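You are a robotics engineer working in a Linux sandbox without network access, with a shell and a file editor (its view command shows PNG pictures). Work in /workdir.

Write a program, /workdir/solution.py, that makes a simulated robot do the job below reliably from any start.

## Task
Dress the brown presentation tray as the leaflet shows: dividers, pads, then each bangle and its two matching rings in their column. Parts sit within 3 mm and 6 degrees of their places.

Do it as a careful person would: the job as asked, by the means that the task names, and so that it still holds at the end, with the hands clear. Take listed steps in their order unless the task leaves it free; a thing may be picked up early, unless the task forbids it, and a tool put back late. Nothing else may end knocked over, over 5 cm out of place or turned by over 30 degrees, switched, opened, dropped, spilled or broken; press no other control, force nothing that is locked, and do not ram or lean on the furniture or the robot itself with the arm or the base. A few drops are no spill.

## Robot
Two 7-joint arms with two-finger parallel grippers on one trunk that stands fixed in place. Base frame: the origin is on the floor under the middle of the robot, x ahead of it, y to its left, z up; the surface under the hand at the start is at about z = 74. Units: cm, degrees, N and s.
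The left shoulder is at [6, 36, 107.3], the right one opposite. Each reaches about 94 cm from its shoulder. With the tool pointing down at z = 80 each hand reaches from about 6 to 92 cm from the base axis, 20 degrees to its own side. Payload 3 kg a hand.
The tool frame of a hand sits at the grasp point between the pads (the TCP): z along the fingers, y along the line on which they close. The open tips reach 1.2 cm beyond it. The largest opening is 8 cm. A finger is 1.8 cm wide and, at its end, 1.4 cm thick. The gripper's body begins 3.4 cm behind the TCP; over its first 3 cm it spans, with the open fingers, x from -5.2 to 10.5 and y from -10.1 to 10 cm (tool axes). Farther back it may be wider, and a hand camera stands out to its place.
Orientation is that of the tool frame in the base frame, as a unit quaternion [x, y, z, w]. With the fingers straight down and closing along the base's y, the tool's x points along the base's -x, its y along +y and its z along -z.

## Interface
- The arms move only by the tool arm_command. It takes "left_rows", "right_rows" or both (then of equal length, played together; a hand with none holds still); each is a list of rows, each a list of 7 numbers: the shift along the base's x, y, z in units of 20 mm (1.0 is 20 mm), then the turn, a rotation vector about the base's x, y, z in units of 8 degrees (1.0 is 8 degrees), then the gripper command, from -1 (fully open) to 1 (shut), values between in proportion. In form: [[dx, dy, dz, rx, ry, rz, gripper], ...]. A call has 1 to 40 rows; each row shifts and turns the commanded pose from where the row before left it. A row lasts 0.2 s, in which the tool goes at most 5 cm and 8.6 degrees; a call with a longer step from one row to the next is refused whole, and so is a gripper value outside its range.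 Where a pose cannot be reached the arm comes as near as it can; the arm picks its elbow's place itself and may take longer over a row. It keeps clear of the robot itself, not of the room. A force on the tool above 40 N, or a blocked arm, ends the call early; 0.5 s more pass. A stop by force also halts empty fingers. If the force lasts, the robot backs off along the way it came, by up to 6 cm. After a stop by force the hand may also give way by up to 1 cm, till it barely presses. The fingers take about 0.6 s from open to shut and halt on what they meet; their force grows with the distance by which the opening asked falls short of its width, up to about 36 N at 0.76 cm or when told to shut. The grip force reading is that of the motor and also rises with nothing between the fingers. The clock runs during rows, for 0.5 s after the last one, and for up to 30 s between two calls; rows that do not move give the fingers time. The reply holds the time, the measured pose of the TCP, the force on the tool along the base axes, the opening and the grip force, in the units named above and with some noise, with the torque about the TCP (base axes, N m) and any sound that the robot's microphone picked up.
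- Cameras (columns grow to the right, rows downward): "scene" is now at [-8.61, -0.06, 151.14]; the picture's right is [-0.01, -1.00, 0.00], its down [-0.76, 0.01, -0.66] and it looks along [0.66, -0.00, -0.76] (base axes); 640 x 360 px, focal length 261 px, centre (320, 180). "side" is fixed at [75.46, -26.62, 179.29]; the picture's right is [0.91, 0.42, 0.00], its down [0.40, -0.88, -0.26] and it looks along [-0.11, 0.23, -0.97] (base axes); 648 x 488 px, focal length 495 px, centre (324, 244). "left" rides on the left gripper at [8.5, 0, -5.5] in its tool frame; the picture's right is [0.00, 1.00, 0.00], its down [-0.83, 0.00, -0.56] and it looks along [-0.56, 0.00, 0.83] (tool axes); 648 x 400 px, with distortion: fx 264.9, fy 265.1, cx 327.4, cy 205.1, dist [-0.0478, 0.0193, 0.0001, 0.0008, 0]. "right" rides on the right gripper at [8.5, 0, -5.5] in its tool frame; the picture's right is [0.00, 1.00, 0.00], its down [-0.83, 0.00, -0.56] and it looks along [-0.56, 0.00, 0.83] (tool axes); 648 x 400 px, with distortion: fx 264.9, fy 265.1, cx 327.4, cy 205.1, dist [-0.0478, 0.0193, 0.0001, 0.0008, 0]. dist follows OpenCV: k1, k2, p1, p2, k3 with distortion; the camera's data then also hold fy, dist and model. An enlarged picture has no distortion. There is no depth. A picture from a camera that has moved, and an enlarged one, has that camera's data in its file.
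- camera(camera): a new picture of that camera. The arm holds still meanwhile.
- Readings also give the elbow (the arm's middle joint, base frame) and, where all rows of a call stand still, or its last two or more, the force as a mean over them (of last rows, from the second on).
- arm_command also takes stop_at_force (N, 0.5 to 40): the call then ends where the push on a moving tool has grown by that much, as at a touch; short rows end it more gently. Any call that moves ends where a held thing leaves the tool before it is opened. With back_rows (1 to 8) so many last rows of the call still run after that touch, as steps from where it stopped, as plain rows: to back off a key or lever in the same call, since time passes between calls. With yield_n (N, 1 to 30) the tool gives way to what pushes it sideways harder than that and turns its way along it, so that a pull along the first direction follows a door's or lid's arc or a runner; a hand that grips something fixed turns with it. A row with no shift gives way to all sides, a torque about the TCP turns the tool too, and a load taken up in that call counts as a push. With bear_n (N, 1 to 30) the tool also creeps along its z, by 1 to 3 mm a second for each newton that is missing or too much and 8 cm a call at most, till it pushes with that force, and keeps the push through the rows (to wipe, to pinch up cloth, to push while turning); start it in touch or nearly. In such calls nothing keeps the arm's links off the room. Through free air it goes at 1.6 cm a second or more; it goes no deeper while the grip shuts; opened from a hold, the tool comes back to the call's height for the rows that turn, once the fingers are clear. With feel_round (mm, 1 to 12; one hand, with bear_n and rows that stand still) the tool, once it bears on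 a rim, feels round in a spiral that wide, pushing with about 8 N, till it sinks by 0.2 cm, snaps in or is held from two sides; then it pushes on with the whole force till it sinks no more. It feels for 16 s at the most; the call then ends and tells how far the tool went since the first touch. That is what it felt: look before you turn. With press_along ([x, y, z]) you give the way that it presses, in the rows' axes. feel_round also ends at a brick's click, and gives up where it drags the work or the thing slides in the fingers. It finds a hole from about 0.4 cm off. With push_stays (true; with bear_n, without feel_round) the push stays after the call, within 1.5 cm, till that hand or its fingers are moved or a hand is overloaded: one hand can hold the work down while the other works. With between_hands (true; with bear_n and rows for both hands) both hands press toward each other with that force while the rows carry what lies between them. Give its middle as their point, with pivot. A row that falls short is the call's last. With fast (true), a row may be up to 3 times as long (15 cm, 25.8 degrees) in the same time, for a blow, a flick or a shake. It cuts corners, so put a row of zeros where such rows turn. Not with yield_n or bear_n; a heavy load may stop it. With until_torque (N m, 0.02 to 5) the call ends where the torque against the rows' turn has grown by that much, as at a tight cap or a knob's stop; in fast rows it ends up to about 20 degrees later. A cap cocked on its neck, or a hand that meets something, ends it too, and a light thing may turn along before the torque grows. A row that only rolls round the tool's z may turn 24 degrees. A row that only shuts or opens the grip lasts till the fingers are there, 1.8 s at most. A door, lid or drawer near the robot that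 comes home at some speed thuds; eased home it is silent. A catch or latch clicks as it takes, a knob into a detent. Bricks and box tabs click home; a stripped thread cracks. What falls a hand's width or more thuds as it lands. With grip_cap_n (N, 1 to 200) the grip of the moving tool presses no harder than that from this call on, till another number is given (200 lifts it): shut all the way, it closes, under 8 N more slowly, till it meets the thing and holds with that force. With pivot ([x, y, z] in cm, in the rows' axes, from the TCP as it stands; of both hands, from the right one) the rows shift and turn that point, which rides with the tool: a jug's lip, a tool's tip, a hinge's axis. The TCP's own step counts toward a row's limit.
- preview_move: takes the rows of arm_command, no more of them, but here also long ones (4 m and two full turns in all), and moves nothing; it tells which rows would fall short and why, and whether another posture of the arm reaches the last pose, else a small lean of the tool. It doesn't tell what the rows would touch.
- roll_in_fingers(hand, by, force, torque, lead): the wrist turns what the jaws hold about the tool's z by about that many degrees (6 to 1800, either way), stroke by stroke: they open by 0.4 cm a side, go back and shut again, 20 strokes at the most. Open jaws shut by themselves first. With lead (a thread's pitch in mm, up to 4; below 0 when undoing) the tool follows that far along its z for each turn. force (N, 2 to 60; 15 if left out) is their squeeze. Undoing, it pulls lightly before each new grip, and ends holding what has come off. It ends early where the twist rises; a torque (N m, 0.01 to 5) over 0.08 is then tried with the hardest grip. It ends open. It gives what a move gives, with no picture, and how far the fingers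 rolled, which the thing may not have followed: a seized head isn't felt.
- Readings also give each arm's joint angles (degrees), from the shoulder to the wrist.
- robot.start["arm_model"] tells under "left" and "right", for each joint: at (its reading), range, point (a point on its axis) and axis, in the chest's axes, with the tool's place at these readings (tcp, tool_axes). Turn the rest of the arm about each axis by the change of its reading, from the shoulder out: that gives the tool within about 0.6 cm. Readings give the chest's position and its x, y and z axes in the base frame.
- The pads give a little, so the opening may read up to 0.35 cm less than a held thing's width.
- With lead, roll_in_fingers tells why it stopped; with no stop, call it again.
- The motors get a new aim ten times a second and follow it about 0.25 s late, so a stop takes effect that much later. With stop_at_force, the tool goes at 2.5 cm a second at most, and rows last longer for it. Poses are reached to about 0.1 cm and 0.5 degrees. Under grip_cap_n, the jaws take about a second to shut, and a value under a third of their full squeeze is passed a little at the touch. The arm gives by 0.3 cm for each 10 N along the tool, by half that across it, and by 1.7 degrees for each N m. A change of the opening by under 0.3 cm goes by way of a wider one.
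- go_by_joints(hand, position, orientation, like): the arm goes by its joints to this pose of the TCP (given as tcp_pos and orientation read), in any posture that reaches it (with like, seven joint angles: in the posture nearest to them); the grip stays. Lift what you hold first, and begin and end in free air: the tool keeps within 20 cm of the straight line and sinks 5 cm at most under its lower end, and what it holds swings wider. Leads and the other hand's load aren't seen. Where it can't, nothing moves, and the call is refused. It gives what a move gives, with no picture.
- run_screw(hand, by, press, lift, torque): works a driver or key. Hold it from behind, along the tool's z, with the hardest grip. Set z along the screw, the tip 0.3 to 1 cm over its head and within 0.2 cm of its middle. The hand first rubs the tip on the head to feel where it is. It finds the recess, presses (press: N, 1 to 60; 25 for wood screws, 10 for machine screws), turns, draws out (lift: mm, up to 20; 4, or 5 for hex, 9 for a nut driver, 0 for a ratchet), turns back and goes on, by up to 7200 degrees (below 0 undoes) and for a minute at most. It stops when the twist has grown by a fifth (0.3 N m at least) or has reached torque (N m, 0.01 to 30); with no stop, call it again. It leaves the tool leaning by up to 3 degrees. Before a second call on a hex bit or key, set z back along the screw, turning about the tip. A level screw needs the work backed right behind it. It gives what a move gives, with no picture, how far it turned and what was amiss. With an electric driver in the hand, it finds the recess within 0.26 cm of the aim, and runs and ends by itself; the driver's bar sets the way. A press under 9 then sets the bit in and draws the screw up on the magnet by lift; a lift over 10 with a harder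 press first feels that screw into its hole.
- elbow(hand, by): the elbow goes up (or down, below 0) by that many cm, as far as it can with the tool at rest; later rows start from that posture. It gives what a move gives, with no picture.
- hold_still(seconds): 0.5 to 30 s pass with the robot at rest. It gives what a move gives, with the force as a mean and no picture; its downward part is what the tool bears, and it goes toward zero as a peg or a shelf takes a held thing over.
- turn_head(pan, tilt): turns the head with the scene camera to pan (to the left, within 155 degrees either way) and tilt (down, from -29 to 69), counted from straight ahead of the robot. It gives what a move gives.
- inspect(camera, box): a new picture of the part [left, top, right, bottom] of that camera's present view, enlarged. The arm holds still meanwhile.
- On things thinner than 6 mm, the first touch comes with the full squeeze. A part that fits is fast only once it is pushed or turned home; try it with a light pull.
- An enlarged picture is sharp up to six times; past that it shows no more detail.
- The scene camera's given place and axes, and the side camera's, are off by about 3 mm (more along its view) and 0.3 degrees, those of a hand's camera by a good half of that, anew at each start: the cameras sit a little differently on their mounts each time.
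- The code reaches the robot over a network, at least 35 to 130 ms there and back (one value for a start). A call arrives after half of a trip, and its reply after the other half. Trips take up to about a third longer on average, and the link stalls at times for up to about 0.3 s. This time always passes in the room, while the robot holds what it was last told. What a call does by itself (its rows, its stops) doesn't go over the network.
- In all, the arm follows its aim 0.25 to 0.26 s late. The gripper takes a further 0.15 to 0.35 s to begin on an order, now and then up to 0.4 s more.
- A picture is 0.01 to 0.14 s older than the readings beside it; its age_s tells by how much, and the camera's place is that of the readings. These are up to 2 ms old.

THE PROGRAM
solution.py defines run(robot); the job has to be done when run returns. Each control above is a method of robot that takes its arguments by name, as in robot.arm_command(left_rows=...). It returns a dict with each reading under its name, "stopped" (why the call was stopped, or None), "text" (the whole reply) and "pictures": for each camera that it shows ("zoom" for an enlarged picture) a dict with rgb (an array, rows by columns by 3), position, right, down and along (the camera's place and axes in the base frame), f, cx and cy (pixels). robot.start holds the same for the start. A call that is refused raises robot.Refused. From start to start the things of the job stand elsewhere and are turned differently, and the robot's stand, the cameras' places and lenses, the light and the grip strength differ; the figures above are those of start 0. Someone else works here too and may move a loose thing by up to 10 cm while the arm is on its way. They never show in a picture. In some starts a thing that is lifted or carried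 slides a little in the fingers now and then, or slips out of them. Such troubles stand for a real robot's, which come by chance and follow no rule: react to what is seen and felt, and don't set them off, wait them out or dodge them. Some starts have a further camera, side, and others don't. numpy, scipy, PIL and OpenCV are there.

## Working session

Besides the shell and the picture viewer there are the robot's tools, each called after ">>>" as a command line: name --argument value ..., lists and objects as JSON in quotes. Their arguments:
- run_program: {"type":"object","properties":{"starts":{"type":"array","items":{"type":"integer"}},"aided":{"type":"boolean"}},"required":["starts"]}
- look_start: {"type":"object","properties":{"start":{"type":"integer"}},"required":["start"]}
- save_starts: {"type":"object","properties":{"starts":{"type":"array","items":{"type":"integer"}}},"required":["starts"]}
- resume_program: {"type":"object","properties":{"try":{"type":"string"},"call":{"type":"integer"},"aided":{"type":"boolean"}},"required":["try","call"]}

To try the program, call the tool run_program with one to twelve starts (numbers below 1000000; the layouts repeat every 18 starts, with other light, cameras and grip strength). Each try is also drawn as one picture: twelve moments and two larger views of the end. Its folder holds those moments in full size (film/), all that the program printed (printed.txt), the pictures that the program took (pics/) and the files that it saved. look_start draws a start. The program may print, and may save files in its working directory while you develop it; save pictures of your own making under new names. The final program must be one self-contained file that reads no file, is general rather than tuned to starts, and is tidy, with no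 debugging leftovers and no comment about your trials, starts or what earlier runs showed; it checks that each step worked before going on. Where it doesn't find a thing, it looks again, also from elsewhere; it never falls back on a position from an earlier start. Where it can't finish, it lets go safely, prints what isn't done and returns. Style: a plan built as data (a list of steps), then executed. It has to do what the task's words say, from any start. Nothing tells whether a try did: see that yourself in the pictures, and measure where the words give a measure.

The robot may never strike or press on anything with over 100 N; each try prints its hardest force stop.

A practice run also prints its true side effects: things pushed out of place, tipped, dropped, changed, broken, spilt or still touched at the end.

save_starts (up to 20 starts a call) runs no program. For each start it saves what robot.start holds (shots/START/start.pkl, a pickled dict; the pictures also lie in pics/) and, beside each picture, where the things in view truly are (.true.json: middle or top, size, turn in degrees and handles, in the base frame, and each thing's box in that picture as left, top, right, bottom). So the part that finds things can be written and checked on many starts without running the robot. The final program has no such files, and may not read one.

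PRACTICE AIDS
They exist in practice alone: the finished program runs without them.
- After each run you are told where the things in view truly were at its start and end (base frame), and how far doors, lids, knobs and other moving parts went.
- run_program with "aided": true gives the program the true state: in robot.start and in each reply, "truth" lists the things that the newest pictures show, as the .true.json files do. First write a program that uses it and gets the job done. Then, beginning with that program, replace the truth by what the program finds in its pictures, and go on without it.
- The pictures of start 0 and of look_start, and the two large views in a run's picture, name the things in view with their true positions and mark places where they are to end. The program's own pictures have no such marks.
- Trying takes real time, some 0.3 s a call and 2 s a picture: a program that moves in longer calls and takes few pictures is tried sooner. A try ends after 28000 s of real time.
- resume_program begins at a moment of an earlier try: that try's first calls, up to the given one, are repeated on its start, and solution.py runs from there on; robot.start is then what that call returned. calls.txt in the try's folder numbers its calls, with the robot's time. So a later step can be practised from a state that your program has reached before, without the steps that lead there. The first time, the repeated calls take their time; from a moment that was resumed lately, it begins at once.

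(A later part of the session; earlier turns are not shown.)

```bash
cd /workdir && cat src/e_bench.py src/f_planner.py
```

```text
# ------------------------------------------------------------------ what is known about the bench

WORK_AREA = ((-34, 28), (-48, 54))      # where things are looked for, in the tray's axes
HAND_ROOM = (47, 60)                    # to either side of the tray: where hands prefer to stay, and have to


class Bench:
    def __init__(self, robot, plan):
        self.robot, self.plan = robot, plan
        self.white, self.mount = white_of(robot.start["pictures"]["scene"]), np.zeros(6)
        self.tray = self.mat = self.leaflet = self.overview = None
        self.floor = TABLE_Z + MAT_THICKNESS + FLOOR
        self.loose, self.placed, self.holders = [], {}, []
        self.mirages = []               # sightings that a closer look didn't bear out

    def things(self, but=None):
        everything = [self.tray, self.mat, self.leaflet, *self.holders, *self.placed.values(), *self.loose]
        return [thing for thing in everything if thing and thing is not but]

    def blockers(self, but=None):
        return [thing for thing in self.things(but) if thing.kind not in (MAT, RACK, STAND)]

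    @property
    def table(self):
        return self.floor - FLOOR - MAT_THICKNESS

    def places(self, xs, ys, step, lift=0.0):
        """A grid in the tray's axes, laid on the table, the mat, the tray's floor and the pads in it."""
        points = apply(self.tray.pose, grid(span(*xs, step), span(*ys, step), [-FLOOR / 2]))
        lift += FLOOR * self.tray.holds(points)
        lift += PAD_HEIGHT * np.any([pad.holds(points + UP, 0.2) for pad in self.placed.values() if pad.kind in PADS], 0)
        points[:, 2] = self.table + MAT_THICKNESS / 2
        on_mat = self.mat.holds(points) if self.mat else 0.5
        points[:, 2] = self.table + MAT_THICKNESS * on_mat + lift
        return points

    def places_near(self, point, radius, step, lift):
        x, y, _ = apply(inverse(self.tray.pose), point)
        return self.places((x - radius, x + radius), (y - radius, y + radius), step, lift)

    def resting_place(self, kind, point):
        return self.places_near(point, 0, 1, kind.rest)[0]

    def likelihood(self, seen, but=None):
        """A sighting's quality, less something if it hangs in the air, or stands in a way that it seldom would."""
        points = seen.points
        gap = min(cKDTree(self.points_near(seen.place, but)).query(points)[0].min(), points[:, 2].min() - self.table)
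        return seen.quality - 0.15 * max(gap - 0.5, 0) - 0.1 * (seen.kind in DIVIDERS and 15 < tilt_of(seen.pose) < 75)

    # The scene camera.

    def zoom(self, points):
        return self.overview.enlarged(self.robot, points)

    def find_tray(self):
        """The tray's pose as the head sees it, turning if need be."""
        turns = [turn([0, 0, angle]) for angle in range(-45, 46, 3)]
        for head in (None, (0, 50), (25, 45), (-25, 45)):
            if head:
                self.robot.turn_head(pan=head[0], tilt=head[1])
            self.overview = View(self.robot.camera(camera="scene")["pictures"]["scene"], self.mount, self.white)
            places = grid(span(35, 95, 0.6), span(-35, 35, 0.6), [self.floor])
            for _, rough in search(TRAY.shape, self.overview, turns, places, 0.6, best=3, apart=4):
                view = self.zoom(apply(rough, TRAY.shape.corners * [1.8, 1.5, 1]))
                near = rough[:3, 3] + grid(span(-3, 3, 0.2), span(-3, 3, 0.2), [0])
                close = [turn([0, 0, yaw_of(rough) + angle]) for angle in range(-4, 5, 2)]
                for _, T in search(TRAY.shape, view, close, near, 0.2):
                    fit = refine(TRAY.shape, T, [view], (0.4, 0.4, 0.02, 0.05, 0.05, 1.5))
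                    if fit.quality > 0.45:
                        return fit.pose
        raise Trouble("the tray isn't to be seen")

    def find_furniture(self):
        """The tray, the mat and the leaflet, which the hands have to keep clear of."""
        self.tray = Thing(TRAY, self.find_tray())
        view = self.overview

        def best(kind, turns, xs, doubt):
            places = apply(self.tray.pose, grid(span(*xs, 0.5), span(-16, 16, 0.5), [-FLOOR - MAT_THICKNESS]))
            for _, T in search(kind.shape, view, [self.tray.pose[:3, :3] @ axes for axes in turns], places, 0.5):
                fit = refine(kind.shape, T, [view], doubt)
                return Thing(kind, fit.pose) if fit.quality > CREDIBLE else None

        self.mat = best(MAT, [np.eye(3)], (-8, 6), (0.5, 0.5, 0.05, 0.05, 0.05, 0.5))
        leans = [turn([0, 0, yaw]) @ turn([0, lean, 0]) for yaw in range(-12, 13, 3) for lean in range(17, 36, 3)]
        self.leaflet = best(LEAFLET, leans, (9, 32), (0.7, 0.5, 0.05, 0.3, 2, 2))

    def correct(self, tray):
        """Moves the scene camera, and what it has found, so that the tray that it saw is where the hands saw it."""
        shift = pose(self.tray.place - tray[:3, 3])
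        self.overview.pose = shift @ self.overview.pose
        self.mount = difference(self.overview.given, self.overview.pose)
        for thing in self.things(self.tray):
            thing.pose = shift @ thing.pose
        self.floor = self.tray.place[2]

    def move_tray(self, T):
        """What is in the tray goes along."""
        motion = T @ inverse(self.tray.pose)
        for thing in (self.tray, *self.placed.values()):
            thing.pose = motion @ thing.pose

    def follow_tray(self, views):
        """Measures the tray anew, since it slides on the mat. Tells whether the views show it."""
        level = pose([*self.tray.place[:2], self.floor], yaw=yaw_of(self.tray.pose))
        for wider in (1, 3):
            doubt = (0.25 * wider, 0.25 * wider, 0.1, 0.1, 0.1, 0.6 * wider)
            fit = refine(TRAY.shape, level, views, doubt, self.blockers(self.tray))
            if fit.quality > 0.55 and fit.seen > 0.15:
                self.move_tray(fit.pose)
                return True
        return False

    def tray_view(self, hand):
        """An enlarged picture of the tray and what is over it, made to agree with the last measure of the tray."""
        view = self.zoom(apply(self.tray.pose, grid((-9, 11), (-15, 15), (0, 6))))
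        for box in BODY + finger(hand.width, -1) + finger(hand.width, 1):
            view.cover(apply(hand.pose, corners_of([box], 0.1)))
        fit = refine(TRAY.shape, self.tray.pose, [view], (0.2, 0.2, 0.02, 0.05, 0.05, 0.3), self.blockers(self.tray))
        if fit.quality > CREDIBLE:
            view.pose = self.tray.pose @ inverse(fit.pose) @ view.pose
        return view

    def survey(self, kinds, look, near, any_way=False):
        """Goes over the work area, from near on, till no thing of these kinds is missing.

        look gives a picture of some points, or None.
        """
        found = []
        xs, ys = (np.linspace(*limits, count + 1) for limits, count in zip(WORK_AREA, (2, 3)))
        tiles = list(itertools.product(zip(xs, xs[1:]), zip(ys, ys[1:])))
        tiles.sort(key=lambda tile: np.linalg.norm(apply(self.tray.pose, [*np.mean(tile, 1), 0]) - near))
        for x, y in tiles:
            wanted = [kind for kind in kinds if any(self.missing(kind, colour) > 0 for colour in kind.colours)]
            view = wanted and look(apply(self.tray.pose, grid(x + np.array([-5, 8]), y + np.array([-9, 9]), [-1.5])))
            for kind in wanted if view else ():
                step = 0.25 if kind is RING else 0.4
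                standing = kind is RING and not self.holders
                places = self.places(x, y, step, STAND.rest if standing else kind.rest + 0.5 * any_way)
                found += spot(kind, view, places, step, self.blockers(), 9 if kind is RING else 5, any_way, 0.25 + any_way)
            self.take_in([thing for thing in found if thing.quality > 0.55])
        self.take_in([thing for thing in found if not any(clash(thing, mirage) for mirage in self.mirages)])

    def take_in(self, found):
        """Keeps the best sightings that are still wanted and leave room for each other."""
        for thing in sorted(found, key=self.likelihood, reverse=True):
            if self.missing(thing.kind, thing.colour) > 0 and not any(clash(thing, other) for other in self.loose):
                thing.pose[2, 3] = max(thing.place[2], self.resting_place(thing.kind, thing.place)[2])
                self.loose.append(thing)

    def matching(self, kind, colour):
        return [thing for thing in self.loose if thing.kind is kind and thing.colour == colour]

    def missing(self, kind, colour):
        wanted = [step for step in self.plan if step.kind is kind and step.colour == colour and step.name not in self.placed]
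        return len(wanted) - len(self.matching(kind, colour))

    # Room for a hand.

    def points_near(self, point, but=None, radius=19.0):
        points = np.vstack([thing.points for thing in self.things(but)])
        distance = np.linalg.norm(points[:, :2] - point[:2], axis=1)
        return points[(distance < 9) | ((distance < radius) & (points[:, 2] > point[2] + 0.5))]

    def crowding(self, H, opening, points):
        """How far a hand at H comes into the room that it should leave to the things and the table."""
        boxes = finger(opening, -1) + finger(opening, 1) + BODY
        margins = np.array([0.2] * 6 + [0.8, 1.5, 1.0, 1.5])
        low, high = np.array([box.low for box in boxes]), np.array([box.high for box in boxes])
        corners = apply(H, np.where(grid(*[[0, 1]] * 3)[:, None], high, low))
        gaps = corners[..., 2].min(0) - self.table
        local = apply(inverse(H), points[points[:, 2] > (self.table + gaps - margins).min()]).T.astype(np.float32, order="C")
        for k, (middle, half) in enumerate(np.stack([high + low, high - low], 1).astype(np.float32)[..., None] / 2):
            gaps[k] = (np.abs(local - middle) - half).max(0).min(initial=gaps[k])
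        aside = np.abs(apply(inverse(self.tray.pose), corners)[..., 1]).max()
        return np.maximum(margins - gaps, 0).sum() + 0.02 * max(aside - HAND_ROOM[0], 0) + max(aside - HAND_ROOM[1], 0)


# ------------------------------------------------------------------ how to take a thing and put it down

@dataclass
class Hold:
    """A way for the fingers to sit on a thing."""
    contact: np.ndarray                 # the middle between the fingers, with the hand's axes
    depth: float                        # how far the tips reach past it
    width: float                        # of what is between the fingers
    wide: float                         # the opening before gripping
    slack: float                        # the opening after letting go
    drop: float = 0.0                   # how far over its place it is let go, for the fingers' sake
    lean: int = 32                      # how far the hand may lean about the line on which it closes
    rolls: tuple = ()                   # how far it may be rolled against the thing
    cost: float = 0.0
    flat: bool = False                  # of a divider that lies flat, and has to change hands
    aside: bool = False                 # good only for putting it aside


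LYING = pose([0, DIVIDER_HEIGHT / 2, 0.15], turn([90, 0, 0]))


def divider_holds(kind, offset):
    """By its faces; or else by its edges, best near an end, which leaves room for the other hand."""
    holds = [Hold(pose([offset, 0, 1.7]), 0.8, 0.3, 1.9, 1.3, rolls=(4, 8, 20, 32))]
    for s, x in itertools.product((-1, 1), (kind.shape.high[0] - 1.2, 2.5, 0)):
        contact = pose([s * x, 0, DIVIDER_HEIGHT / 2], np.array([[-s, 0, 0], [0, 0, 1], [0, s, 0]]))
        holds.append(Hold(contact, -0.05, DIVIDER_HEIGHT, 4.0, 4.0, lean=16, rolls=(15, 30), cost=2, flat=True, aside=x < 3))
    return holds


HOLDS = {LONG.name: divider_holds(LONG, 0.0),
         SHORT.name: divider_holds(SHORT, -2.0),
         BANGLE_PAD.name: [Hold(pose([0, 0, 2.3], yaw=45), 0.6, 5.0, 7.0, 5.45, rolls=(10, 20))],
         RING_PAD.name: [Hold(pose([0, PEG_OFFSET, 2.3], yaw=yaw), 0.8, 1.5, 3.6, 2.4, rolls=(10, 20)) for yaw in (90, -90)],
         BANGLE.name: [Hold(pose(), 0.45, 6.6, 8.0, 7.3, drop=1.35, lean=64)],
         RING.name: [Hold(pose(), 0.9, 2.42, 3.8, 3.1, drop=0.7),
                     Hold(pose(), 0.3, 2.42, 3.8, 3.1, drop=0.1, lean=64, cost=1),
                     Hold(pose(), 0.2, 2.42, 2.9, 3.1, drop=0.1, lean=48, cost=2.5)]}

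# With the fingertips on top, to draw it along.
DRAGS = {BANGLE.name: [Hold(pose([0, 0, BANGLE.rest]), -0.2, 0.0, 5.7, 5.7, lean=16)],
         RING.name: [Hold(pose([0, 0, RING.rest]), -0.2, 0.0, 0.1, 0.1, lean=16)]}

# The hand in the thing's axes. frame: once it is gripped; taking: before that, for the thing rolls
# into line with the fingers; setting: to put it aside, on a level place
Grasp = namedtuple("Grasp", "cost hold frame taking setting wide")
Move = namedtuple("Move", "cost hand grasp pick put")


def grasps(kind, holds=HOLDS):
    """All the ways to grip a kind of thing, plainest first."""
    found = []
    for hold in holds[kind.name]:
        def hand_at(lean, roll=0):
            return hold.contact @ pose(axes=turn([roll, 0, 0]) @ turn([0, lean, 0])) @ pose([0, 0, TIPS - hold.depth])

        for lean, roll in itertools.product(range(-hold.lean, hold.lean + 1, 8), (0, *hold.rolls, *-np.array(hold.rolls))):
            cost = hold.cost + abs(lean) * (0.2 if kind is BANGLE_PAD else 0.1) + 1.5 * abs(roll) ** 0.5
            if hold.flat:
                found.append(Grasp(cost, hold, hand_at(lean, roll), hand_at(lean, roll), LYING @ hand_at(lean), hold.wide))
            else:
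                setting = hand_at(np.clip(lean, -24, 24) if kind in BANDS else lean)
                found.append(Grasp(cost, hold, hand_at(lean), hand_at(lean, roll), setting, hold.wide + abs(roll) / 25))
    return sorted(found, key=lambda grasp: grasp.cost)


class Planner:
    def __init__(self, bench, hands):
        self.bench, self.hands = bench, hands
        self.blocked = []

    def pose_cost(self, hand, H, opening, points):
        failed = sum(np.linalg.norm(H[:3, 3] - B[:3, 3]) < 2.5 and abs(wrapped(yaw_of(H) - yaw_of(B), 180)) < 25
                     for B in self.blocked)
        return (10 * self.bench.crowding(H, opening, points) + 4 * failed + 0.3 * max(hand.stretch(H) - 68, 0)
                + 8 * abs(H[2, 1]) + (hand.twist(H) / 150) ** 4 + 0.01 * abs(H[1, 3] - hand.shoulder[1]))

    def poses(self, hand, kind, T, frame, opening, points):
        """The hand's poses, each with its cost, that have this frame on a thing at T."""
        return [(self.pose_cost(hand, H, opening, points), H) for H in (copy @ frame for copy in copies(kind, T))
                if hand.reaches(H) and abs(H[2, 1]) < 0.4]

    def puts(self, hand, kind, grasp, goal, points, aside=False):
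        if aside:
            return self.poses(hand, kind, shifted(goal, UP * min(grasp.hold.drop, 0.7)), grasp.setting, grasp.hold.slack, points)
        if grasp.hold.flat:
            return [(0.0, self.meeting(hand) @ grasp.frame)]
        drop = grasp.hold.drop + abs(grasp.frame[2, 0]) * (kind in BANDS)
        return self.poses(hand, kind, shifted(goal, UP * drop), grasp.frame, grasp.hold.slack, points)

    def moves(self, thing, goal, aside=False):
        """The ways to bring the thing to the goal, best first."""
        here, there = (self.bench.points_near(T[:3, 3], thing) for T in (thing.pose, goal))
        moves = []
        for grasp, hand in itertools.product(grasps(thing.kind), self.hands):
            if len(moves) > 3 and grasp.cost > moves[3].cost:
                break
            if (thing.kind in DIVIDERS and not grasp.hold.flat) if aside else grasp.hold.aside:
                continue
            picks = self.poses(hand, thing.kind, thing.pose, grasp.taking, grasp.wide, here)
            puts = self.puts(hand, thing.kind, grasp, goal, there, aside) if picks else []
            for (a, pick), (b, put) in itertools.product(picks, puts):
                turning = abs(hand.heading(pick) - hand.heading(put)) + abs(hand.heading(pick) - hand.heading(hand.aim)) / 2
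                moves.append(Move(grasp.cost + a + b + 0.003 * turning, hand, grasp, pick, put))
            moves = sorted(moves, key=lambda move: move.cost)[:8]
        return moves

    def free_spots(self, thing):
        """Level places with room all round, in front of the tray."""
        bench, spots = self.bench, []
        others = cKDTree(np.vstack([other.points for other in bench.things(thing) if other is not bench.mat])[:, :2])
        for place in bench.places((-33, -12), (-21, 21), 3, thing.kind.rest):
            T = pose(place, yaw=yaw_of(bench.tray.pose) + 90)
            room = apply(T, np.maximum(thing.kind.shape.high + 1.5, 4.5) * grid((-1, 1), (-1, 1), [0])) * [1, 1, 0]
            level = not bench.mat or len(set(bench.mat.holds(room + UP * (bench.table + MAT_THICKNESS / 2)))) == 1
            if level and others.query(apply(T, thing.kind.shape.skin)[:, :2])[0].min() > 4.5:
                spots.append(T)
        return sorted(spots, key=lambda T: np.linalg.norm(T[:3, 3] - bench.tray.place))

    def first_leg(self, thing, goal):
        """The best moves, and whether they end at the goal, or at a spot from which the thing is better taken there."""
        direct = self.moves(thing, goal)
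        if direct and direct[0].cost < 5:
            return direct, True
        for spot in self.free_spots(thing)[:1]:
            start, first = thing.pose, self.moves(thing, spot, aside=True)
            thing.pose = spot @ LYING if thing.kind in DIVIDERS else spot
            second = self.moves(thing, goal)
            thing.pose = start
            if first and second and (not direct or first[0].cost + second[0].cost + 2 < direct[0].cost):
                return first, False
        return direct, True

    def put_aside(self, thing, move):
        """Where the hand can be rid of a thing that it holds."""
        for spot in self.free_spots(thing):
            puts = self.puts(move.hand, thing.kind, move.grasp, spot, self.bench.points_near(spot[:3, 3], thing), aside=True)
            if puts:
                return min(puts, key=lambda put: put[0] + 0.003 * abs(move.hand.heading(put[1]) - move.hand.heading(move.hand.aim)))[1]
        return move.pick

    def drag(self, thing, goal):
        """For a band that lies in a cell with no room for the fingers round it: the move that draws it to its goal
        (a bangle), or to where there is room (a ring). None for all else."""
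        kind, start, end = thing.kind, thing.place * [1, 1, 0], None
        if kind is BANGLE and np.linalg.norm(thing.place - goal[:3, 3]) < 1.2:
            end = goal[:3, 3]
        for pad in self.bench.placed.values():
            x, y, z = apply(inverse(pad.pose), thing.place)
            if kind is RING and pad.kind is RING_PAD and 1.3 < abs(x) < 3.6 and 0.6 < abs(y) < 3.6 and z < 2.3:
                start, end = (apply(pad.pose, [2.3 * np.sign(x), side, PAD_HEIGHT + kind.rest]) for side in (np.clip(y, -1.8, 1.8), 0))
                end -= (thing.place - start) * [0.5, 0.5, 0]
        if end is None:
            return None
        way, points = (end - start) * [1, 1, 0], self.bench.points_near(end, thing)
        moves = [Move(grasp.cost + cost + self.pose_cost(hand, shifted(H, way), grasp.wide, points), hand, grasp, H, shifted(H, way))
                 for grasp, hand in itertools.product(grasps(kind, DRAGS), self.hands)
                 for cost, H in self.poses(hand, kind, pose(end - way), grasp.frame, grasp.wide, points)]
        return min(moves, key=lambda move: move.cost, default=None)

    def meeting(self, hand):
        """Where a hand holds out a divider that lay flat: with its top edge leaning toward the other hand."""
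        middle = hand.shoulder + [44, 8 - 36 * hand.sign, -13]
        return pose(middle, turn([45 * hand.sign, 0, 0]) @ turn([0, 0, 90 - 90 * hand.sign]))

    def take_over(self, thing, giver, goal):
        """The move by which the other hand takes the divider that is held out, with its camera on the free side."""
        hand, kind = self.hands[giver is self.hands[0]], thing.kind
        there, moves = self.bench.points_near(goal[:3, 3], thing), []
        for grasp in grasps(kind):
            if not grasp.hold.flat and np.allclose(grasp.frame, grasp.taking):
                pick = max((T @ grasp.frame for T in copies(kind, thing.pose)), key=lambda H: H[:3, 0] @ (giver.place - thing.place))
                moves += [Move(grasp.cost + cost, hand, grasp, pick, put) for cost, put in self.puts(hand, kind, grasp, goal, there)]
        if not moves:
            raise Trouble("the other hand can't bring it there")
        return min(moves, key=lambda move: move.cost)

    def viewpoint(self, hand, target, distance, yaw=0.0, least_lean=0):
        """A free pose from which the hand's camera looks at the target, or None."""
        bearing = hand.bearing(target)
        points = self.bench.points_near(target, radius=35)
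        for lean, extra in itertools.product(range(least_lean, 50, 8), (0, -30, 30)):
            axes = turn([0, 0, bearing]) @ turn([0, -lean, 0]) @ turn([0, 0, yaw + extra])
            H = pose(target - axes @ (CAMERA + distance * SIGHT), axes)
            if hand.reaches(H) and self.bench.crowding(H, WIDEST, points) < 0.3:
                return H
        return None

    def route(self, hand, target, height):
        """Waypoints to the target: up to the height, across, round the leaflet if need be, and down."""
        start, end = (shifted(H, UP * max(height - H[2, 3], 0)) for H in (hand.aim, target))
        points = self.bench.leaflet.points if self.bench.leaflet else np.zeros((0, 3))
        back = -12 * self.bench.tray.pose[:3, 0]
        routes = [[start, *before, *after, end] for before in ([], [shifted(start, back)]) for after in ([], [shifted(end, back)])]

        def cost(route):
            poses = [H for A, B in zip(route, route[1:]) for H in hand.path(A, B, 3)]
            return (max(self.bench.crowding(H, hand.opening, points) for H in poses) + 0.1 * len(route)
                    + max(max(hand.stretch(H) for H in poses) - FULL_STRETCH, 0))

        waypoints = [hand.aim] + min(routes, key=cost) + [target]
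        return [B for A, B in zip(waypoints, waypoints[1:]) if not np.allclose(A, B, atol=0.02)] or [target]
```

```bash
cd /workdir && cat src/c_vision.py; cat dev/hook.py
```

```text
# ------------------------------------------------------------------ pictures

def tones(rgb):
    """log(red / green), log(green / blue) and log(green) of each pixel."""
    red, green, blue = np.moveaxis(np.log(np.asarray(rgb, np.float32) + 10), -1, 0)
    return np.stack([red - green, green - blue, green], -1)


def white_of(picture):
    """A camera's colour cast, from the bright part of a wide picture."""
    pixels = np.asarray(picture["rgb"])[::4, ::4].reshape(-1, 3)
    pixels = tones(pixels[pixels.max(1) <= max(250, np.median(pixels.max(1)))])
    return np.median(pixels[pixels[:, 2] >= np.percentile(pixels[:, 2], 85)], 0) * [1, 1, 0]


class View:
    """A picture with its camera and its edges. mount corrects the camera's given place."""

    def __init__(self, picture, mount, white, camera="scene"):
        self.white, self.camera = white, camera
        self.rgb = np.asarray(picture["rgb"], np.uint8)
        self.height, self.width = self.rgb.shape[:2]
        self.lens = np.array([[picture["f"], 0, picture["cx"] - 0.5],
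                              [0, picture.get("fy", picture["f"]), picture["cy"] - 0.5], [0, 0, 1]], float)
        if picture.get("dist") is not None:
            maps = cv2.initUndistortRectifyMap(self.lens, np.array(picture["dist"], float), None, self.lens,
                                               (self.width, self.height), cv2.CV_32FC1)
            self.rgb = cv2.remap(self.rgb, *maps, cv2.INTER_LANCZOS4, borderMode=cv2.BORDER_REPLICATE)
        self.tones = tones(cv2.GaussianBlur(self.rgb, (0, 0), 0.6)) - white
        axes = np.array([picture["right"], picture["down"], picture["along"]], float).T
        self.given = pose(picture["position"], Rotation.from_matrix(axes).as_matrix())
        self.pose = nudged(self.given, mount)
        self.covered = np.zeros((self.height, self.width), np.uint8)
        image = cv2.GaussianBlur(np.log(self.rgb.astype(np.float32) + 50), (0, 0), 0.8)
        gx, gy = cv2.Scharr(image, -1, 1, 0) / 32, cv2.Scharr(image, -1, 0, 1) / 32
        self.tensor = np.dstack([(gx * gx).sum(2), (gx * gy).sum(2), (gy * gy).sum(2)])
        self.faint = max(4 * float(np.median(self.tensor[..., 0] + self.tensor[..., 2])), 0.012 ** 2)
        self.maps = {}

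    @property
    def eye(self):
        return self.pose[:3, 3]

    def rays(self, vectors):
        """Homogeneous pixels."""
        return vectors @ (self.pose[:3, :3] @ self.lens.T)

    def project(self, points):
        rays = self.rays(points - self.eye)
        return rays[..., :2] / np.maximum(rays[..., 2:], 0.1)

    def pixel_size(self, point):
        return max(float((point - self.eye) @ self.pose[:3, 2]), 1.0) / self.lens[0, 0]

    def shows(self, pixels, border=3):
        u, v = np.round(pixels[..., 0]).astype(int), np.round(pixels[..., 1]).astype(int)
        inside = (u >= border) & (u < self.width - border) & (v >= border) & (v < self.height - border)
        return inside & (self.covered[np.clip(v, 0, self.height - 1), np.clip(u, 0, self.width - 1)] == 0)

    def hull(self, points):
        return cv2.convexHull(np.clip(self.project(points), -9999, 9999).astype(np.int32))

    def cover(self, points):
        cv2.fillConvexPoly(self.covered, self.hull(points), 1)

    def enlarged(self, robot, points):
        """A new, enlarged picture of these points, from a camera that hasn't moved since this one."""
        pixels = self.project(points)
        low = np.clip(pixels.min(0) - 3, 0, [self.width - 24, self.height - 24])
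        high = np.clip(pixels.max(0) + 3, low + 24, [self.width, self.height])
        reply = robot.inspect(camera=self.camera, box=[int(v) for v in (*low, *high)])
        return View(reply["pictures"]["zoom"], difference(self.given, self.pose), self.white, self.camera)

    def tinted(self, colour):
        (a, b), (c, d), _ = TINTS[colour]
        return (self.tones[..., 0] > a) & (self.tones[..., 0] < b) & (self.tones[..., 1] > c) & (self.tones[..., 1] < d)

    def sample(self, image, points, blockers=()):
        """The image's values at those of the points that are in sight."""
        pixels = self.project(points)
        seen = self.shows(pixels)
        for other in blockers:
            seen &= ~other.hides(points, self.eye)
        u, v = np.round(pixels[seen]).astype(int).T
        return image[v, u]

    @staticmethod
    def energy(tensor, normal_x, normal_y):
        """The squared contrast across an edge, and the same less that along the edge."""
        across = tensor[..., 0] * normal_x ** 2 + 2 * tensor[..., 1] * normal_x * normal_y + tensor[..., 2] * normal_y ** 2
        return across, np.maximum(across - 3 * (tensor[..., 0] + tensor[..., 2] - across), 0)

    def edge_maps(self, slack):
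        """For twelve directions, one under the other: how well an edge runs that way within slack pixels."""
        if slack not in self.maps:
            disc = cv2.getStructuringElement(cv2.MORPH_ELLIPSE, (2 * slack + 1, 2 * slack + 1))
            maps = []
            for angle in np.arange(12) * np.pi / 12:
                energy = self.energy(self.tensor, np.float32(np.cos(angle)), np.float32(np.sin(angle)))[1]
                strength = cv2.blur(energy / (energy + np.float32(4 * self.faint)), (3, 3))
                strength = cv2.GaussianBlur(cv2.dilate(strength, disc), (0, 0), 0.5 + slack / 2)
                maps.append(strength - 0.5 * cv2.GaussianBlur(strength, (0, 0), 4 + 3 * slack))
            maps = np.array(maps)
            maps[:, self.covered > 0] = maps[:, 0] = maps[:, -1] = maps[:, :, 0] = maps[:, :, -1] = 0.1
            self.maps[slack] = maps.reshape(-1, self.width)
        return self.maps[slack]

    def edges_near(self, pixels, normals, reach, keep=5):
        """The offsets and strengths of the best edges along each normal."""
        t = np.arange(-np.ceil(reach) - 1, np.ceil(reach) + 1.1, 0.5)
        q = (pixels[:, None] + t[:, None] * normals[:, None]).astype(np.float32)
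        tensor = sum(cv2.remap(self.tensor, q[..., 0] - np.float32(s * normals[:, 1:]), q[..., 1] + np.float32(s * normals[:, :1]),
                               cv2.INTER_CUBIC, borderMode=cv2.BORDER_REPLICATE) for s in (-1, 0, 1)) / 3
        across, energy = self.energy(tensor, normals[:, :1], normals[:, 1:])
        g = np.sqrt(np.maximum(across, 1e-12))
        before, at, after = g[:, :-2], g[:, 1:-1], g[:, 2:]
        strength = energy / (energy + self.faint) * np.sqrt(g / cv2.dilate(g, np.ones((1, 17))))
        strength = strength[:, 1:-1] * ((at > before) & (at >= after) & self.shows(q[:, 1:-1], 1))
        offset = t[1:-1] + 0.25 * np.clip((before - after) / np.minimum(before - 2 * at + after, -1e-9), -2, 2)
        best = np.argsort(-strength, 1)[:, :keep]
        return np.take_along_axis(offset, best, 1), np.take_along_axis(strength, best, 1)

    def outline(self, shape, T, count, blockers=()):
        """The shape's visible edge points: in its own axes, as pixels, and their normals there."""
        local, along = shape.outline(apply(inverse(T), self.eye), count)
        points = apply(T, local)
        seen = (points - self.eye) @ self.pose[:3, 2] > 1
        for other in blockers:
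            seen &= ~other.hides(points, self.eye)
        pixels = self.project(points[seen])
        tangent = unit(self.project(apply(T, local + 1e-3 * along)[seen]) - pixels)
        return local[seen], pixels, tangent[:, ::-1] * [-1, 1]


def search(shape, view, turns, places, step, blockers=(), best=1, apart=2.0):
    """The best poses, as (score, pose), among all the turns at all the places."""
    places = places[view.shows(view.project(places), -40)]
    if not len(places):
        return []
    size = min(np.linalg.norm(places.mean(0) - view.eye) * 0.3, 100 * step)
    cells = np.unique(((places[:, :2] - places[:, :2].min(0)) // size).astype(int) @ [1000, 1], return_inverse=True)[1]
    scores, which = np.full(len(places), -1.0), np.zeros(len(places), int)
    for cell in range(cells.max() + 1):
        members = np.flatnonzero(cells == cell)
        middle, rays = places[members].mean(0), view.rays(places[members] - view.eye).astype(np.float32)
        maps = view.edge_maps(int(np.clip(round(0.45 * step / view.pixel_size(middle)), 1, 9)))
        for k, axes in enumerate(turns):
            local, _, normals = view.outline(shape, pose(middle, axes), 64, blockers)
            if len(local) < 8:
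                continue
            way = np.round(np.arctan2(normals[:, 1], normals[:, 0]) * 12 / np.pi).astype(int) % 12
            u, v, depth = (np.add.outer(a, b) for a, b in zip(rays.T, view.rays(local @ axes.T).T.astype(np.float32)))
            depth = np.maximum(depth, np.float32(0.1))
            v = np.clip(v / depth, 0, view.height - 1) + (way * view.height).astype(np.float32)
            score = cv2.remap(maps, u / depth, v, cv2.INTER_NEAREST, borderMode=cv2.BORDER_REPLICATE).mean(1)
            better = score > scores[members]
            scores[members[better]], which[members[better]] = score[better], k
    found = []
    while len(found) < best and scores.max() > 0:
        k = int(scores.argmax())
        found.append((float(scores[k]), pose(places[k], turns[which[k]])))
        scores[np.linalg.norm(places - places[k], axis=1) < apart] = -1
    return found


# quality: the share of the visible edges that the pictures show; seen: the share of them in view
Fit = namedtuple("Fit", "pose quality seen")
Evidence = namedtuple("Evidence", "slope offset strength noise weight")
CREDIBLE, OUTLINE_POINTS = 0.38, 260


def gather(shape, T, frame, view, spread, blockers):
    """Edges near the outline, and how the outline moves with a nudge of a frame in T (and of the camera)."""
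    local, pixels, normals = view.outline(shape, T, OUTLINE_POINTS, blockers)
    shown = view.shows(pixels)
    if shown.sum() < 10:
        return None
    local, pixels, normals = local[shown], pixels[shown], normals[shown]
    moved = [nudged(T @ frame, step) @ inverse(frame) for step in 1e-3 * np.eye(6)]
    if len(spread) > 6:
        moved += [view.pose @ inverse(nudged(view.pose, step)) @ T for step in 1e-3 * np.eye(6)]
    slope = np.stack([((view.project(apply(M, local)) - pixels) * normals).sum(1) * 1e3 for M in moved], 1)
    if shape.high[1] < 0.2 and abs(unit(apply(inverse(T), view.eye))[1]) < 0.25:
        slope[:, [0, 2, 4]] = 0         # a plate seen edge-on shows only where its plane is
    if shape.high.max() < 1.5:          # a small, shiny thing's size doesn't tell how far away it is
        sight = unit(view.eye - T[:3, 3]) @ (T @ frame)[:3, :3]
        slope[:, :3] -= np.outer(slope[:, :3] @ sight, sight)
    noise = float(np.hypot(0.45, 0.014 / view.pixel_size(apply(T, local.mean(0)))))
    reach = np.clip(2 * np.percentile(np.linalg.norm(slope * spread, axis=1), 90) + 3 * noise, 3, 40)
    offset, strength = view.edges_near(pixels, normals, reach)
    return Evidence(slope, offset, strength, np.full(len(local), noise), np.full(len(local), 50.0 / OUTLINE_POINTS))


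def settle(evidence, centre, doubt, spread, starts):
    """The step that lays the outline best on the edges, under a prior (centre, doubt)."""
    slope, offset, strength, noise, weight = (np.concatenate(part) for part in zip(*evidence))
    steps = np.random.default_rng(0).normal(size=(starts, len(centre))) * spread
    steps[0] = 0
    width = max(0.5 * np.median(np.linalg.norm(slope * spread, axis=1) / noise), 1.0)
    pairs = (slope[:, :, None] * slope[:, None]).reshape(len(slope), -1)
    for blur in [*np.geomspace(min(width, 8.0), 1.0, 6), 1.0, 1.0]:
        moved = steps @ slope.T
        match, target = np.zeros_like(moved), np.zeros_like(moved)
        for at, strong in zip(offset.T, strength.T):
            value = strong * np.exp(-0.25 * np.minimum(np.square((moved - at) / (blur * noise), dtype=np.float32), 60))
            match, target = np.maximum(match, value), np.where(value > match, at, target)
        pull = match * weight / (blur * noise) ** 2
        stiffness = (pull @ pairs).reshape(len(steps), len(centre), -1) + np.diag(doubt ** -2.0)
        steps = np.linalg.solve(stiffness, ((pull * target) @ slope + centre / doubt ** 2)[..., None])[..., 0]
    score = match @ weight - 0.25 * (((steps - centre) / doubt) ** 2).sum(1)
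    best = int(score.argmax())
    return steps[best], float(match[best].mean())


def refine(shape, start, views, doubt, blockers=(), frame=np.eye(4)):
    """The pose that fits the views best. doubt: how far it may be from start, along and about the frame's axes."""
    doubt = np.array(doubt, float)
    T, quality, seen = start, 0.0, 0.0
    for share, starts in ((1.0, 60), (0.35, 20), (0.05, 1)):
        evidence = [e for e in (gather(shape, T, frame, view, doubt * share, blockers) for view in views) if e]
        if not evidence:
            return Fit(T, 0.0, 0.0)
        step, quality = settle(evidence, difference(T @ frame, start @ frame), doubt, doubt * share, starts)
        T, seen = nudged(T @ frame, step) @ inverse(frame), max(len(e.noise) for e in evidence) / OUTLINE_POINTS
    return Fit(T, quality, seen)


def refine_at_rest(shape, start, views, doubt, blockers):
    """The same for a thing that lies level, unless leaning fits clearly better."""
    if tilt_of(start) > 40:
        return refine(shape, start, views, doubt, blockers)
    level = refine(shape, pose(start[:3, 3], yaw=yaw_of(start)), views, (*doubt[:3], 0.4, 0.4, doubt[5]), blockers)
    if tilt_of(start) < 5 and not 0.15 < level.quality < 0.72:
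        return level
    leaning = max((refine(shape, T, views, doubt, blockers) for T in (start, level.pose)), key=lambda fit: fit.quality)
    return leaning if leaning.quality > level.quality + 0.05 else level


def calibrate(shape, start, views):
    """The pose of a thing at rest, and the camera's mount, from views taken at several poses."""
    T, mount, quality = start, np.zeros(6), 0.0
    doubt = np.array([1, 1, 1, 0.15, 0.15, 3, 0.2, 0.2, 0.2, 0.2, 0.2, 0.2])
    spread = np.array([0.15, 0.15, 0.15, 0.1, 0.1, 0.3, 0.15, 0.15, 0.15, 0.15, 0.15, 0.15])
    for share, starts in ((1.0, 40), (0.5, 20), (0.1, 1), (0.05, 1)):
        for view in views:
            view.pose = nudged(view.given, mount)
        evidence = [e for e in (gather(shape, T, np.eye(4), view, spread * share, ()) for view in views) if e]
        if not evidence:
            break
        step, quality = settle(evidence, np.r_[difference(T, start), -mount], doubt, spread * share, starts)
        T, mount = nudged(T, step[:6]), mount + step[6:]
    return Fit(T, quality, 1.0), mount


def colour_of(thing, view, blockers):
    """The colour that the thing shows, or "" where its surface doesn't look as it should."""
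    kind, skin = thing.kind, thing.kind.shape.skin
    radius = np.hypot(skin[:, 0], skin[:, 1])
    if kind is BANGLE_PAD:
        top = view.sample(view.tensor, apply(thing.pose, skin[(skin[:, 2] > 3.1) & (radius < 1.9)]), blockers)
        if len(top) > 20 and np.percentile(top[:, 0] + top[:, 2], 90) > max(2 * view.faint, (0.45 * view.pixel_size(thing.place)) ** 2):
            return ""
    points = apply(thing.pose, skin[radius > radius.min() + 0.1] if kind in BANDS else skin)
    points = points[~thing.hides(points, view.eye, -0.03)]
    shares = {}
    for colour in kind.colours:
        mask = view.tinted(colour)
        inside = view.sample(mask, points, blockers)
        shares[colour] = inside.sum() / max(len(inside), 8) / TINTS[colour][2] * (1.7 if kind is BANGLE else 1)
        if kind in BANDS:
            around = apply(thing.pose, Lathe.spun((radius.max() + 0.7, 0), np.arange(0, 6.2, 0.2)))
            shares[colour] *= view.sample(mask, around, [thing]).sum() < 12
    colour = max(shares, key=shares.get)
    return colour if shares[colour] > 1 else ""


def turns_of(kind, any_way):
    """How a thing may lie, in groups: as it usually does, or any way that it can come to rest."""
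    step = 4 if kind in DIVIDERS else 8
    level = [turn([0, 0, angle]) for angle in np.arange(0, kind.period or 1, step)]
    if not any_way:
        return [level]
    if kind in DIVIDERS:
        return [level] + [[turn([0, 0, angle]) @ turn([roll, 0, 0]) for roll in rolls for angle in range(0, 360, step)]
                          for rolls in ((30, 60), (90,))]
    tilts, ways = ((25, 50, 90), 30) if kind in BANDS else ((20,), 60)
    leans = [turn(turn([0, 0, way]) @ [tilt, 0, 0]) for tilt in tilts for way in range(0, 360, ways)]
    return [level, [lean @ axes for lean in leans for axes in level]]


def recognise(kind, T, view, blockers, doubt):
    """The thing that the view shows near T, or None."""
    fit = refine_at_rest(kind.shape, T, [view], doubt, blockers)
    thing = Thing(kind, fit.pose, quality=fit.quality * min(1.0, fit.seen / 0.5))
    if thing.quality > CREDIBLE - 0.08 * (kind in BANDS) and not any(clash(thing, other) for other in blockers):
        thing.colour = colour_of(thing, view, blockers)
    return thing if thing.colour else None


def spot(kind, view, places, step, blockers, count, any_way=False, height_doubt=0.8):
    """The things of a kind that the view shows at any of the places."""
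    size = float(kind.shape.high[:2].max())
    reach = int(min(size, 3.5 if kind in BANDS else 1.5) / view.pixel_size(places.mean(0))) + 1
    tinted = np.any([view.tinted(colour) for colour in kind.colours], 0).astype(np.uint8)
    near = cv2.dilate(cv2.medianBlur(tinted, 3), np.ones((2 * reach + 1, 2 * reach + 1), np.uint8))
    places = places[view.shows(view.project(places))]
    places = places[view.sample(near, places) > 0]
    for other in blockers:
        if other.kind is LEAFLET:
            places = places[~other.hides(places, view.eye, 0.5 * min(size, 3.5))]
    lean = 3 if kind in DIVIDERS and not any_way else 8
    found = [recognise(kind, T, view, blockers, (0.6, 0.6, height_doubt, lean, lean, 4)) for turns in turns_of(kind, any_way)
             for _, T in search(kind.shape, view, turns, places, step, blockers, count, min(size, 2.0))]
    return [thing for thing in found if thing]


def stains(thing, view, places, others):
    """The few places at which a thing's colour shows most, apart from the other things that have it."""
    mask = view.tinted(thing.colour).astype(np.float32)
    for other in others:
        if other.colour == thing.colour or other.kind is LEAFLET:
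            cv2.fillConvexPoly(mask, view.hull(apply(other.pose, 1.15 * other.kind.shape.skin)), 0)
    size = int(2 * thing.kind.shape.high[0] / view.pixel_size(thing.place)) + 1
    places = places[view.shows(view.project(places))]
    shares = view.sample(cv2.blur(mask, (size, size)), places)
    for _ in range(3):
        if shares.max(initial=0) > 0.06:
            place = places[shares.argmax()]
            shares[np.linalg.norm(places - place, axis=1) < 3] = 0
            yield place


def clash(a, b):
    """Whether a sighting claims the room of another thing."""
    if np.linalg.norm(a.place - b.place) > 35:
        return False
    if b.kind is LEAFLET:
        return b.holds(a.points).any()
    if b.kind is TRAY:
        return a.kind in DIVIDERS and b.holds(a.points, 0.5).mean() > 0.45 and tilt_of(a.pose) < 45
    if a.kind in BANDS and b.kind in PADS or b.kind in BANDS and a.kind in PADS:
        band, pad = (a, b) if a.kind in BANDS else (b, a)
        return pad.holds(band.points, -0.35).mean() > 0.25
    margin = 0.5 if a.kind in DIVIDERS and b.kind in DIVIDERS else 0.1
    return max(a.holds(b.points, margin).mean(), b.holds(a.points, margin).mean()) > 0.15


# ---------------- DEV HOOK (not part of the final program)
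import time as _time, traceback as _tb, pickle as _pk
_LOG = open("log.txt", "w")
_print = print
def print(*a):
    _log("PRINT", *a)
    if "dressed" in a[0] or "Not done" in a[0] or "Error" in a[0]: _print(a[0][:100])
np.set_printoptions(precision=2, suppress=True, linewidth=200)
_S = {"t": 0, "truth": [], "n": 0, "pic": 0}
def _log(*a):
    _LOG.write(f"[{_S['n']} {_S['t']:.0f}s] " + " ".join(str(x) for x in a) + "\n"); _LOG.flush()
def _p(T):
    return f"{T[:3,3]} yaw {yaw_of(T):.1f} tilt {tilt_of(T):.1f}"
def _true(kind, T):
    mid = apply(T, (kind.shape.low + kind.shape.high) / 2 * [1, 1, 1])
    c = [t for t in _S["truth"] if t["name"].endswith(kind.name)]
    if not c: return ""
    t = min(c, key=lambda t: np.linalg.norm(np.array(t["centre"]) - mid))
    return f"est-true {mid - np.array(t['centre'])}" + (f" TILT {t['tilt']} z {t['centre'][2]}" if t.get("tilt", 0) > 3 else "")
def _true_off(st):
    d = [t for t in _S["truth"] if "divider" in t["name"] and abs(t["centre"][2] - 76.75) < 0.12]
    L, Sh = [t for t in d if "long" in t["name"]], sorted([t for t in d if "short" in t["name"]], key=lambda t: t["centre"][1])
    if not L or len(Sh) < 2: return ""
    a, b = np.array(Sh[0]["centre"]), np.array(Sh[1]["centre"])
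    T = pose([L[0]["centre"][0], (a[1] + b[1]) / 2, 75.5], yaw=np.mean([wrapped(t.get("yaw", 0), 90) for t in d]))
    mid = apply(T @ st.goal, (st.kind.shape.low + st.kind.shape.high) / 2)
    c = [np.array(t["centre"]) - mid for t in _S["truth"] if t["name"].endswith(st.kind.name)]
    return f"TRUE {min(c, key=np.linalg.norm)}" if c else ""
class _Robot:
    def __init__(s, r): s._r = r; s.start = r.start; s.Refused = r.Refused
    def __getattr__(s, k):
        f = getattr(s._r, k)
        def call(**kw):
            _S["n"] += 1
            r = f(**kw)
            _S["t"] = r.get("time_s", _S["t"])
            if r.get("truth"):
                _S["truth"] = r["truth"] if isinstance(r["truth"], list) else r["truth"].get("things", [])
                if k == "camera": _S.setdefault("truths", {})[_S["n"]] = _S["truth"]
            if r.get("stopped") and "as much as was asked" not in r["stopped"] and "sank and bears" not in r["stopped"]: _log("STOP", r["stopped"][:260])
            if "feel_round" in kw: _log("feel:", [l[-32:] for l in r["text"].split("\n") if "first touch" in l], "sank" in (r["stopped"] or ""))
            if k == "preview_move" and "fall short" in r["text"]: _log("preview", r["text"][:200])
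            snd = [l for l in r.get("text", "").split("\n") if "sound" in l.lower() or "heard" in l.lower()]
            if snd: _log("SOUND", snd)
            return r
        return call
def _wrap(cls, name, after):
    f = getattr(cls, name)
    def g(self, *a, **k):
        r = f(self, *a, **k); after(self, r, *a, **k); return r
    setattr(cls, name, g)
_refine = refine
def refine(shape, *a, **k):
    f = _refine(shape, *a, **k); _S.setdefault("fits", []).append(f); del _S["fits"][:-6]; return f
def _q(n): return [round(f.quality, 2) for f in _S["fits"][-n:]]
_calibrate = calibrate
def calibrate(*a):
    r = _calibrate(*a); _log("calib", _p(r[0].pose), f"q {r[0].quality:.2f}", r[1]); return r
_wrap(Bench, "find_furniture", lambda s, r: _log("tray", _p(s.tray.pose), "mat", s.mat and _p(s.mat.pose), "leaflet", s.leaflet and _p(s.leaflet.pose)))
_wrap(Job, "find_tray_again", lambda s, r: _log("AGAIN moved", r, _p(s.bench.tray.pose), _q(1)))
_wrap(Bench, "survey", lambda s, r, *a, **k: _log("survey", len(s.loose), "; ".join(f"{t.colour[0]}{t.kind.name[0]} {t.place[0]:.0f},{t.place[1]:.0f} {t.quality:.2f}" for t in s.loose if t.kind in a[0])))
_wrap(Job, "choose", lambda s, r, t, g: _log("  choose", r[0].hand.side, f"cost {r[0].cost:.1f}/{r[0].grasp.cost:.1f} pick", _p(r[0].pick), "put", _p(r[0].put), "" if r[1] else "RELAY", "FLAT" * r[0].grasp.hold.flat))
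_wrap(Job, "sight", lambda s, r, t, v: _log("  sight", f"{_p(t.pose)} q {t.quality:.2f} " + _true(t.kind, t.pose)))
_wrap(Job, "locate", lambda s, r, t, v: _log("  near", r, _p(t.pose), _q(2), _true(t.kind, t.pose)))
_wrap(Job, "measure_hold", lambda s, r, t, m, h, v: _log("  held", difference(h, r), "w", m.hand.width, _q(2), _true(t.kind, t.pose)))
_wrap(Job, "hand_over", lambda s, r, t, m, h, g: _log("  handed", _p(t.pose), _q(2), _true(t.kind, t.pose)))
_wrap(Job, "set_down", lambda s, r, t, m, H: _log("  aside", _p(t.pose)))
_wrap(Job, "draw", lambda s, r, t, m: _log("  draw", m.hand.side, f"cost {m.cost:.1f}", _p(m.pick), m.put[:3, 3]))
_wrap(Bench, "follow_tray", lambda s, r, v: _log("    tray", r, _p(s.tray.pose), _q(1), round(_S["fits"][-1].seen, 2)))
_wrap(Hand, "feel", lambda s, r, T, *a: _log("    feel", r, "off", s.place - T[:3, 3], "f", s.force))
_wrap(Job, "press_home", lambda s, r, m, T, *a: _log("  pressed", r, "off", m.hand.place - T[:3, 3], difference(T, m.hand.pose)[3:]))
_wrap(Job, "in_place", lambda s, r, st, t, h: _log("  in_place", st.name, r, difference(s.bench.tray.pose @ st.goal, nearest_copy(t.kind, t.pose, s.bench.tray.pose @ st.goal)), f"q {t.quality:.2f}", _true_off(st)))
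def _sits(s, r, st, t, v):
    if _S.get("review"): _log("  review", st.name, r, len(v), _q(2), round(_S["fits"][-2].seen, 2), difference(s.bench.tray.pose @ st.goal, t.pose), _true_off(st))
_wrap(Job, "sits_right", _sits)
_rev = Job.review
def _review(self):
    _S["review"] = True; _log("REVIEW"); _pk.dump(_dump(self), open(f"state_{_S['n']}.pkl", "wb"))
    try: _rev(self)
    except Exception: _log(_tb.format_exc()[-900:]); raise
    finally: _S["review"] = False
Job.review = _review
_wrap(Bench, "find_tray", lambda s, r: _log("head tray", _p(r), _q(1)))
_raise = Hand.raise_elbow
def _raise_elbow(s):
    n, e = _S["n"], s.elbow; _raise(s)
    if _S["n"] > n: _log("    elbow", s.side, e, s.elbow)
Hand.raise_elbow = _raise_elbow
def _took(s, r, m, way=None):
    _log("  took w", m.hand.width, "err", difference(m.pick, m.hand.pose)[:3], "f", m.hand.force)
    rng = _S.setdefault("rng", np.random.default_rng(int(abs(m.hand.robot.start["left_contact_force"][0]) * 1000 + m.hand.white[0] * 1e5 + 1e6) + DEV.get("seed", 0)))
    drops = DEV.get("drop", lambda *a: 0)
    if way is None and rng.random() < drops(_S["step"], _S["tries"], _S.setdefault("variant", rng.random())):
        _S["drop"] = int(rng.integers(*DEV.get("rows", (1, 9))))
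_wrap(Job, "take", _took)
_ease = Job.ease_off
def _ease_off(hand, target):
    if DEV.get("miss") and "bangle" in _S["step"] and _S["tries"] == 0:
        a = _S["rng"].random() * 6.3; target = shifted(target, DEV["miss"] * np.array([np.cos(a), np.sin(a), 0])); _log("FORCED MISS")
    _ease(hand, target)
Job.ease_off = staticmethod(_ease_off)
_play = Hand.play
def _play2(s, poses, **o):
    k = _S.pop("drop", None)
    if k is None: return _play(s, poses, **o)
    poses = poses[:k + 3]; k = min(k, len(poses) - 1); rows = s.rows([s.aim] + poses)
    for row in rows[k:]: row[6] = max(1 - 2 * (s.width + 0.8) / 8, -1)
    s.read(s.robot.arm_command(**{s.side + "_rows": rows})); s.aim = s.pose; _play(s, [s.aim] * 2)
    _log("FORCED DROP row", k, poses[k][:3, 3]); s.width = 0.0
    return "forced drop"
Hand.play = _play2
_KINDS = {k.name: k for k in (*DIVIDERS, *PADS, *BANDS, TRAY, MAT, LEAFLET, RACK, STAND)}
def _enc(v):
    if isinstance(v, Thing): return ("THING", v.kind.name, v.pose, v.colour, v.quality)
    if isinstance(v, list): return [_enc(x) for x in v]
    if isinstance(v, dict): return {k: _enc(x) for k, x in v.items() if k not in ("robot", "overview", "plan")}
    return v
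def _dec(v):
    if isinstance(v, tuple) and len(v) and isinstance(v[0], str) and v[0] == "THING": return Thing(_KINDS[v[1]], *v[2:])
    if isinstance(v, list): return [_dec(x) for x in v]
    if isinstance(v, dict): return {k: _dec(x) for k, x in v.items()}
    return v
def _dump(job): return {"bench": _enc(vars(job.bench)), "hands": [_enc(vars(h)) for h in job.hands], "n": _S["n"]}
def _resume(code):
    import base64
    st = _pk.loads(base64.b64decode(code)); _S["n"] = st["n"]
    init = Job.__init__
    def _init(self, robot, plan):
        dummy = {"rgb": np.full((40, 40, 3), 128, np.uint8)}
        robot.start = dict(robot.start, pictures={"left": dummy, "right": dummy, "scene": dummy})
        init(self, robot, plan)
        vars(self.bench).update(_dec(st["bench"]))
        for h, v in zip(self.hands, st["hands"]): vars(h).update(_dec(v))
        self.bench.overview = View(robot.camera(camera="scene")["pictures"]["scene"], self.bench.mount, self.bench.white)
    Job.__init__ = _init; Job.prepare = lambda self: None
_att = Job.attempt
def _attempt(self, step):
    _log("STEP", step.name, f"cpu {_time.process_time():.0f}")
    _S["tries"] = _S.get("tries", 0) + 1 if _S.get("step") == step.name else 0; _S["step"] = step.name
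    if DEV.get("stop", lambda *a: 0)(step.name, _S.get("variant", 0.5), _S["t"]): raise KeyboardInterrupt("dev stop")
    _pk.dump(_dump(self), open(f"state_{_S['n']}.pkl", "wb"))
    try: return _att(self, step)
    except Exception as e:
        _log("TROUBLE", e, "" if isinstance(e, Trouble) else _tb.format_exc()[-900:]); _S["troubles"] = _S.get("troubles", 0) + 1
        if _S["troubles"] >= DEV.get("troubles", 99): raise KeyboardInterrupt("dev stop")
        raise
Job.attempt = _attempt
DEV = {}
#EXTRA
_run = run
def run(robot):
    try: _run(_Robot(robot))
    except (Exception, KeyboardInterrupt):
        _log(_tb.format_exc()); print(_tb.format_exc()[-60:])
    _pk.dump(_S.get("truths", {}), open("truths.pkl", "wb"))
    _log("END cpu", _time.process_time())
```

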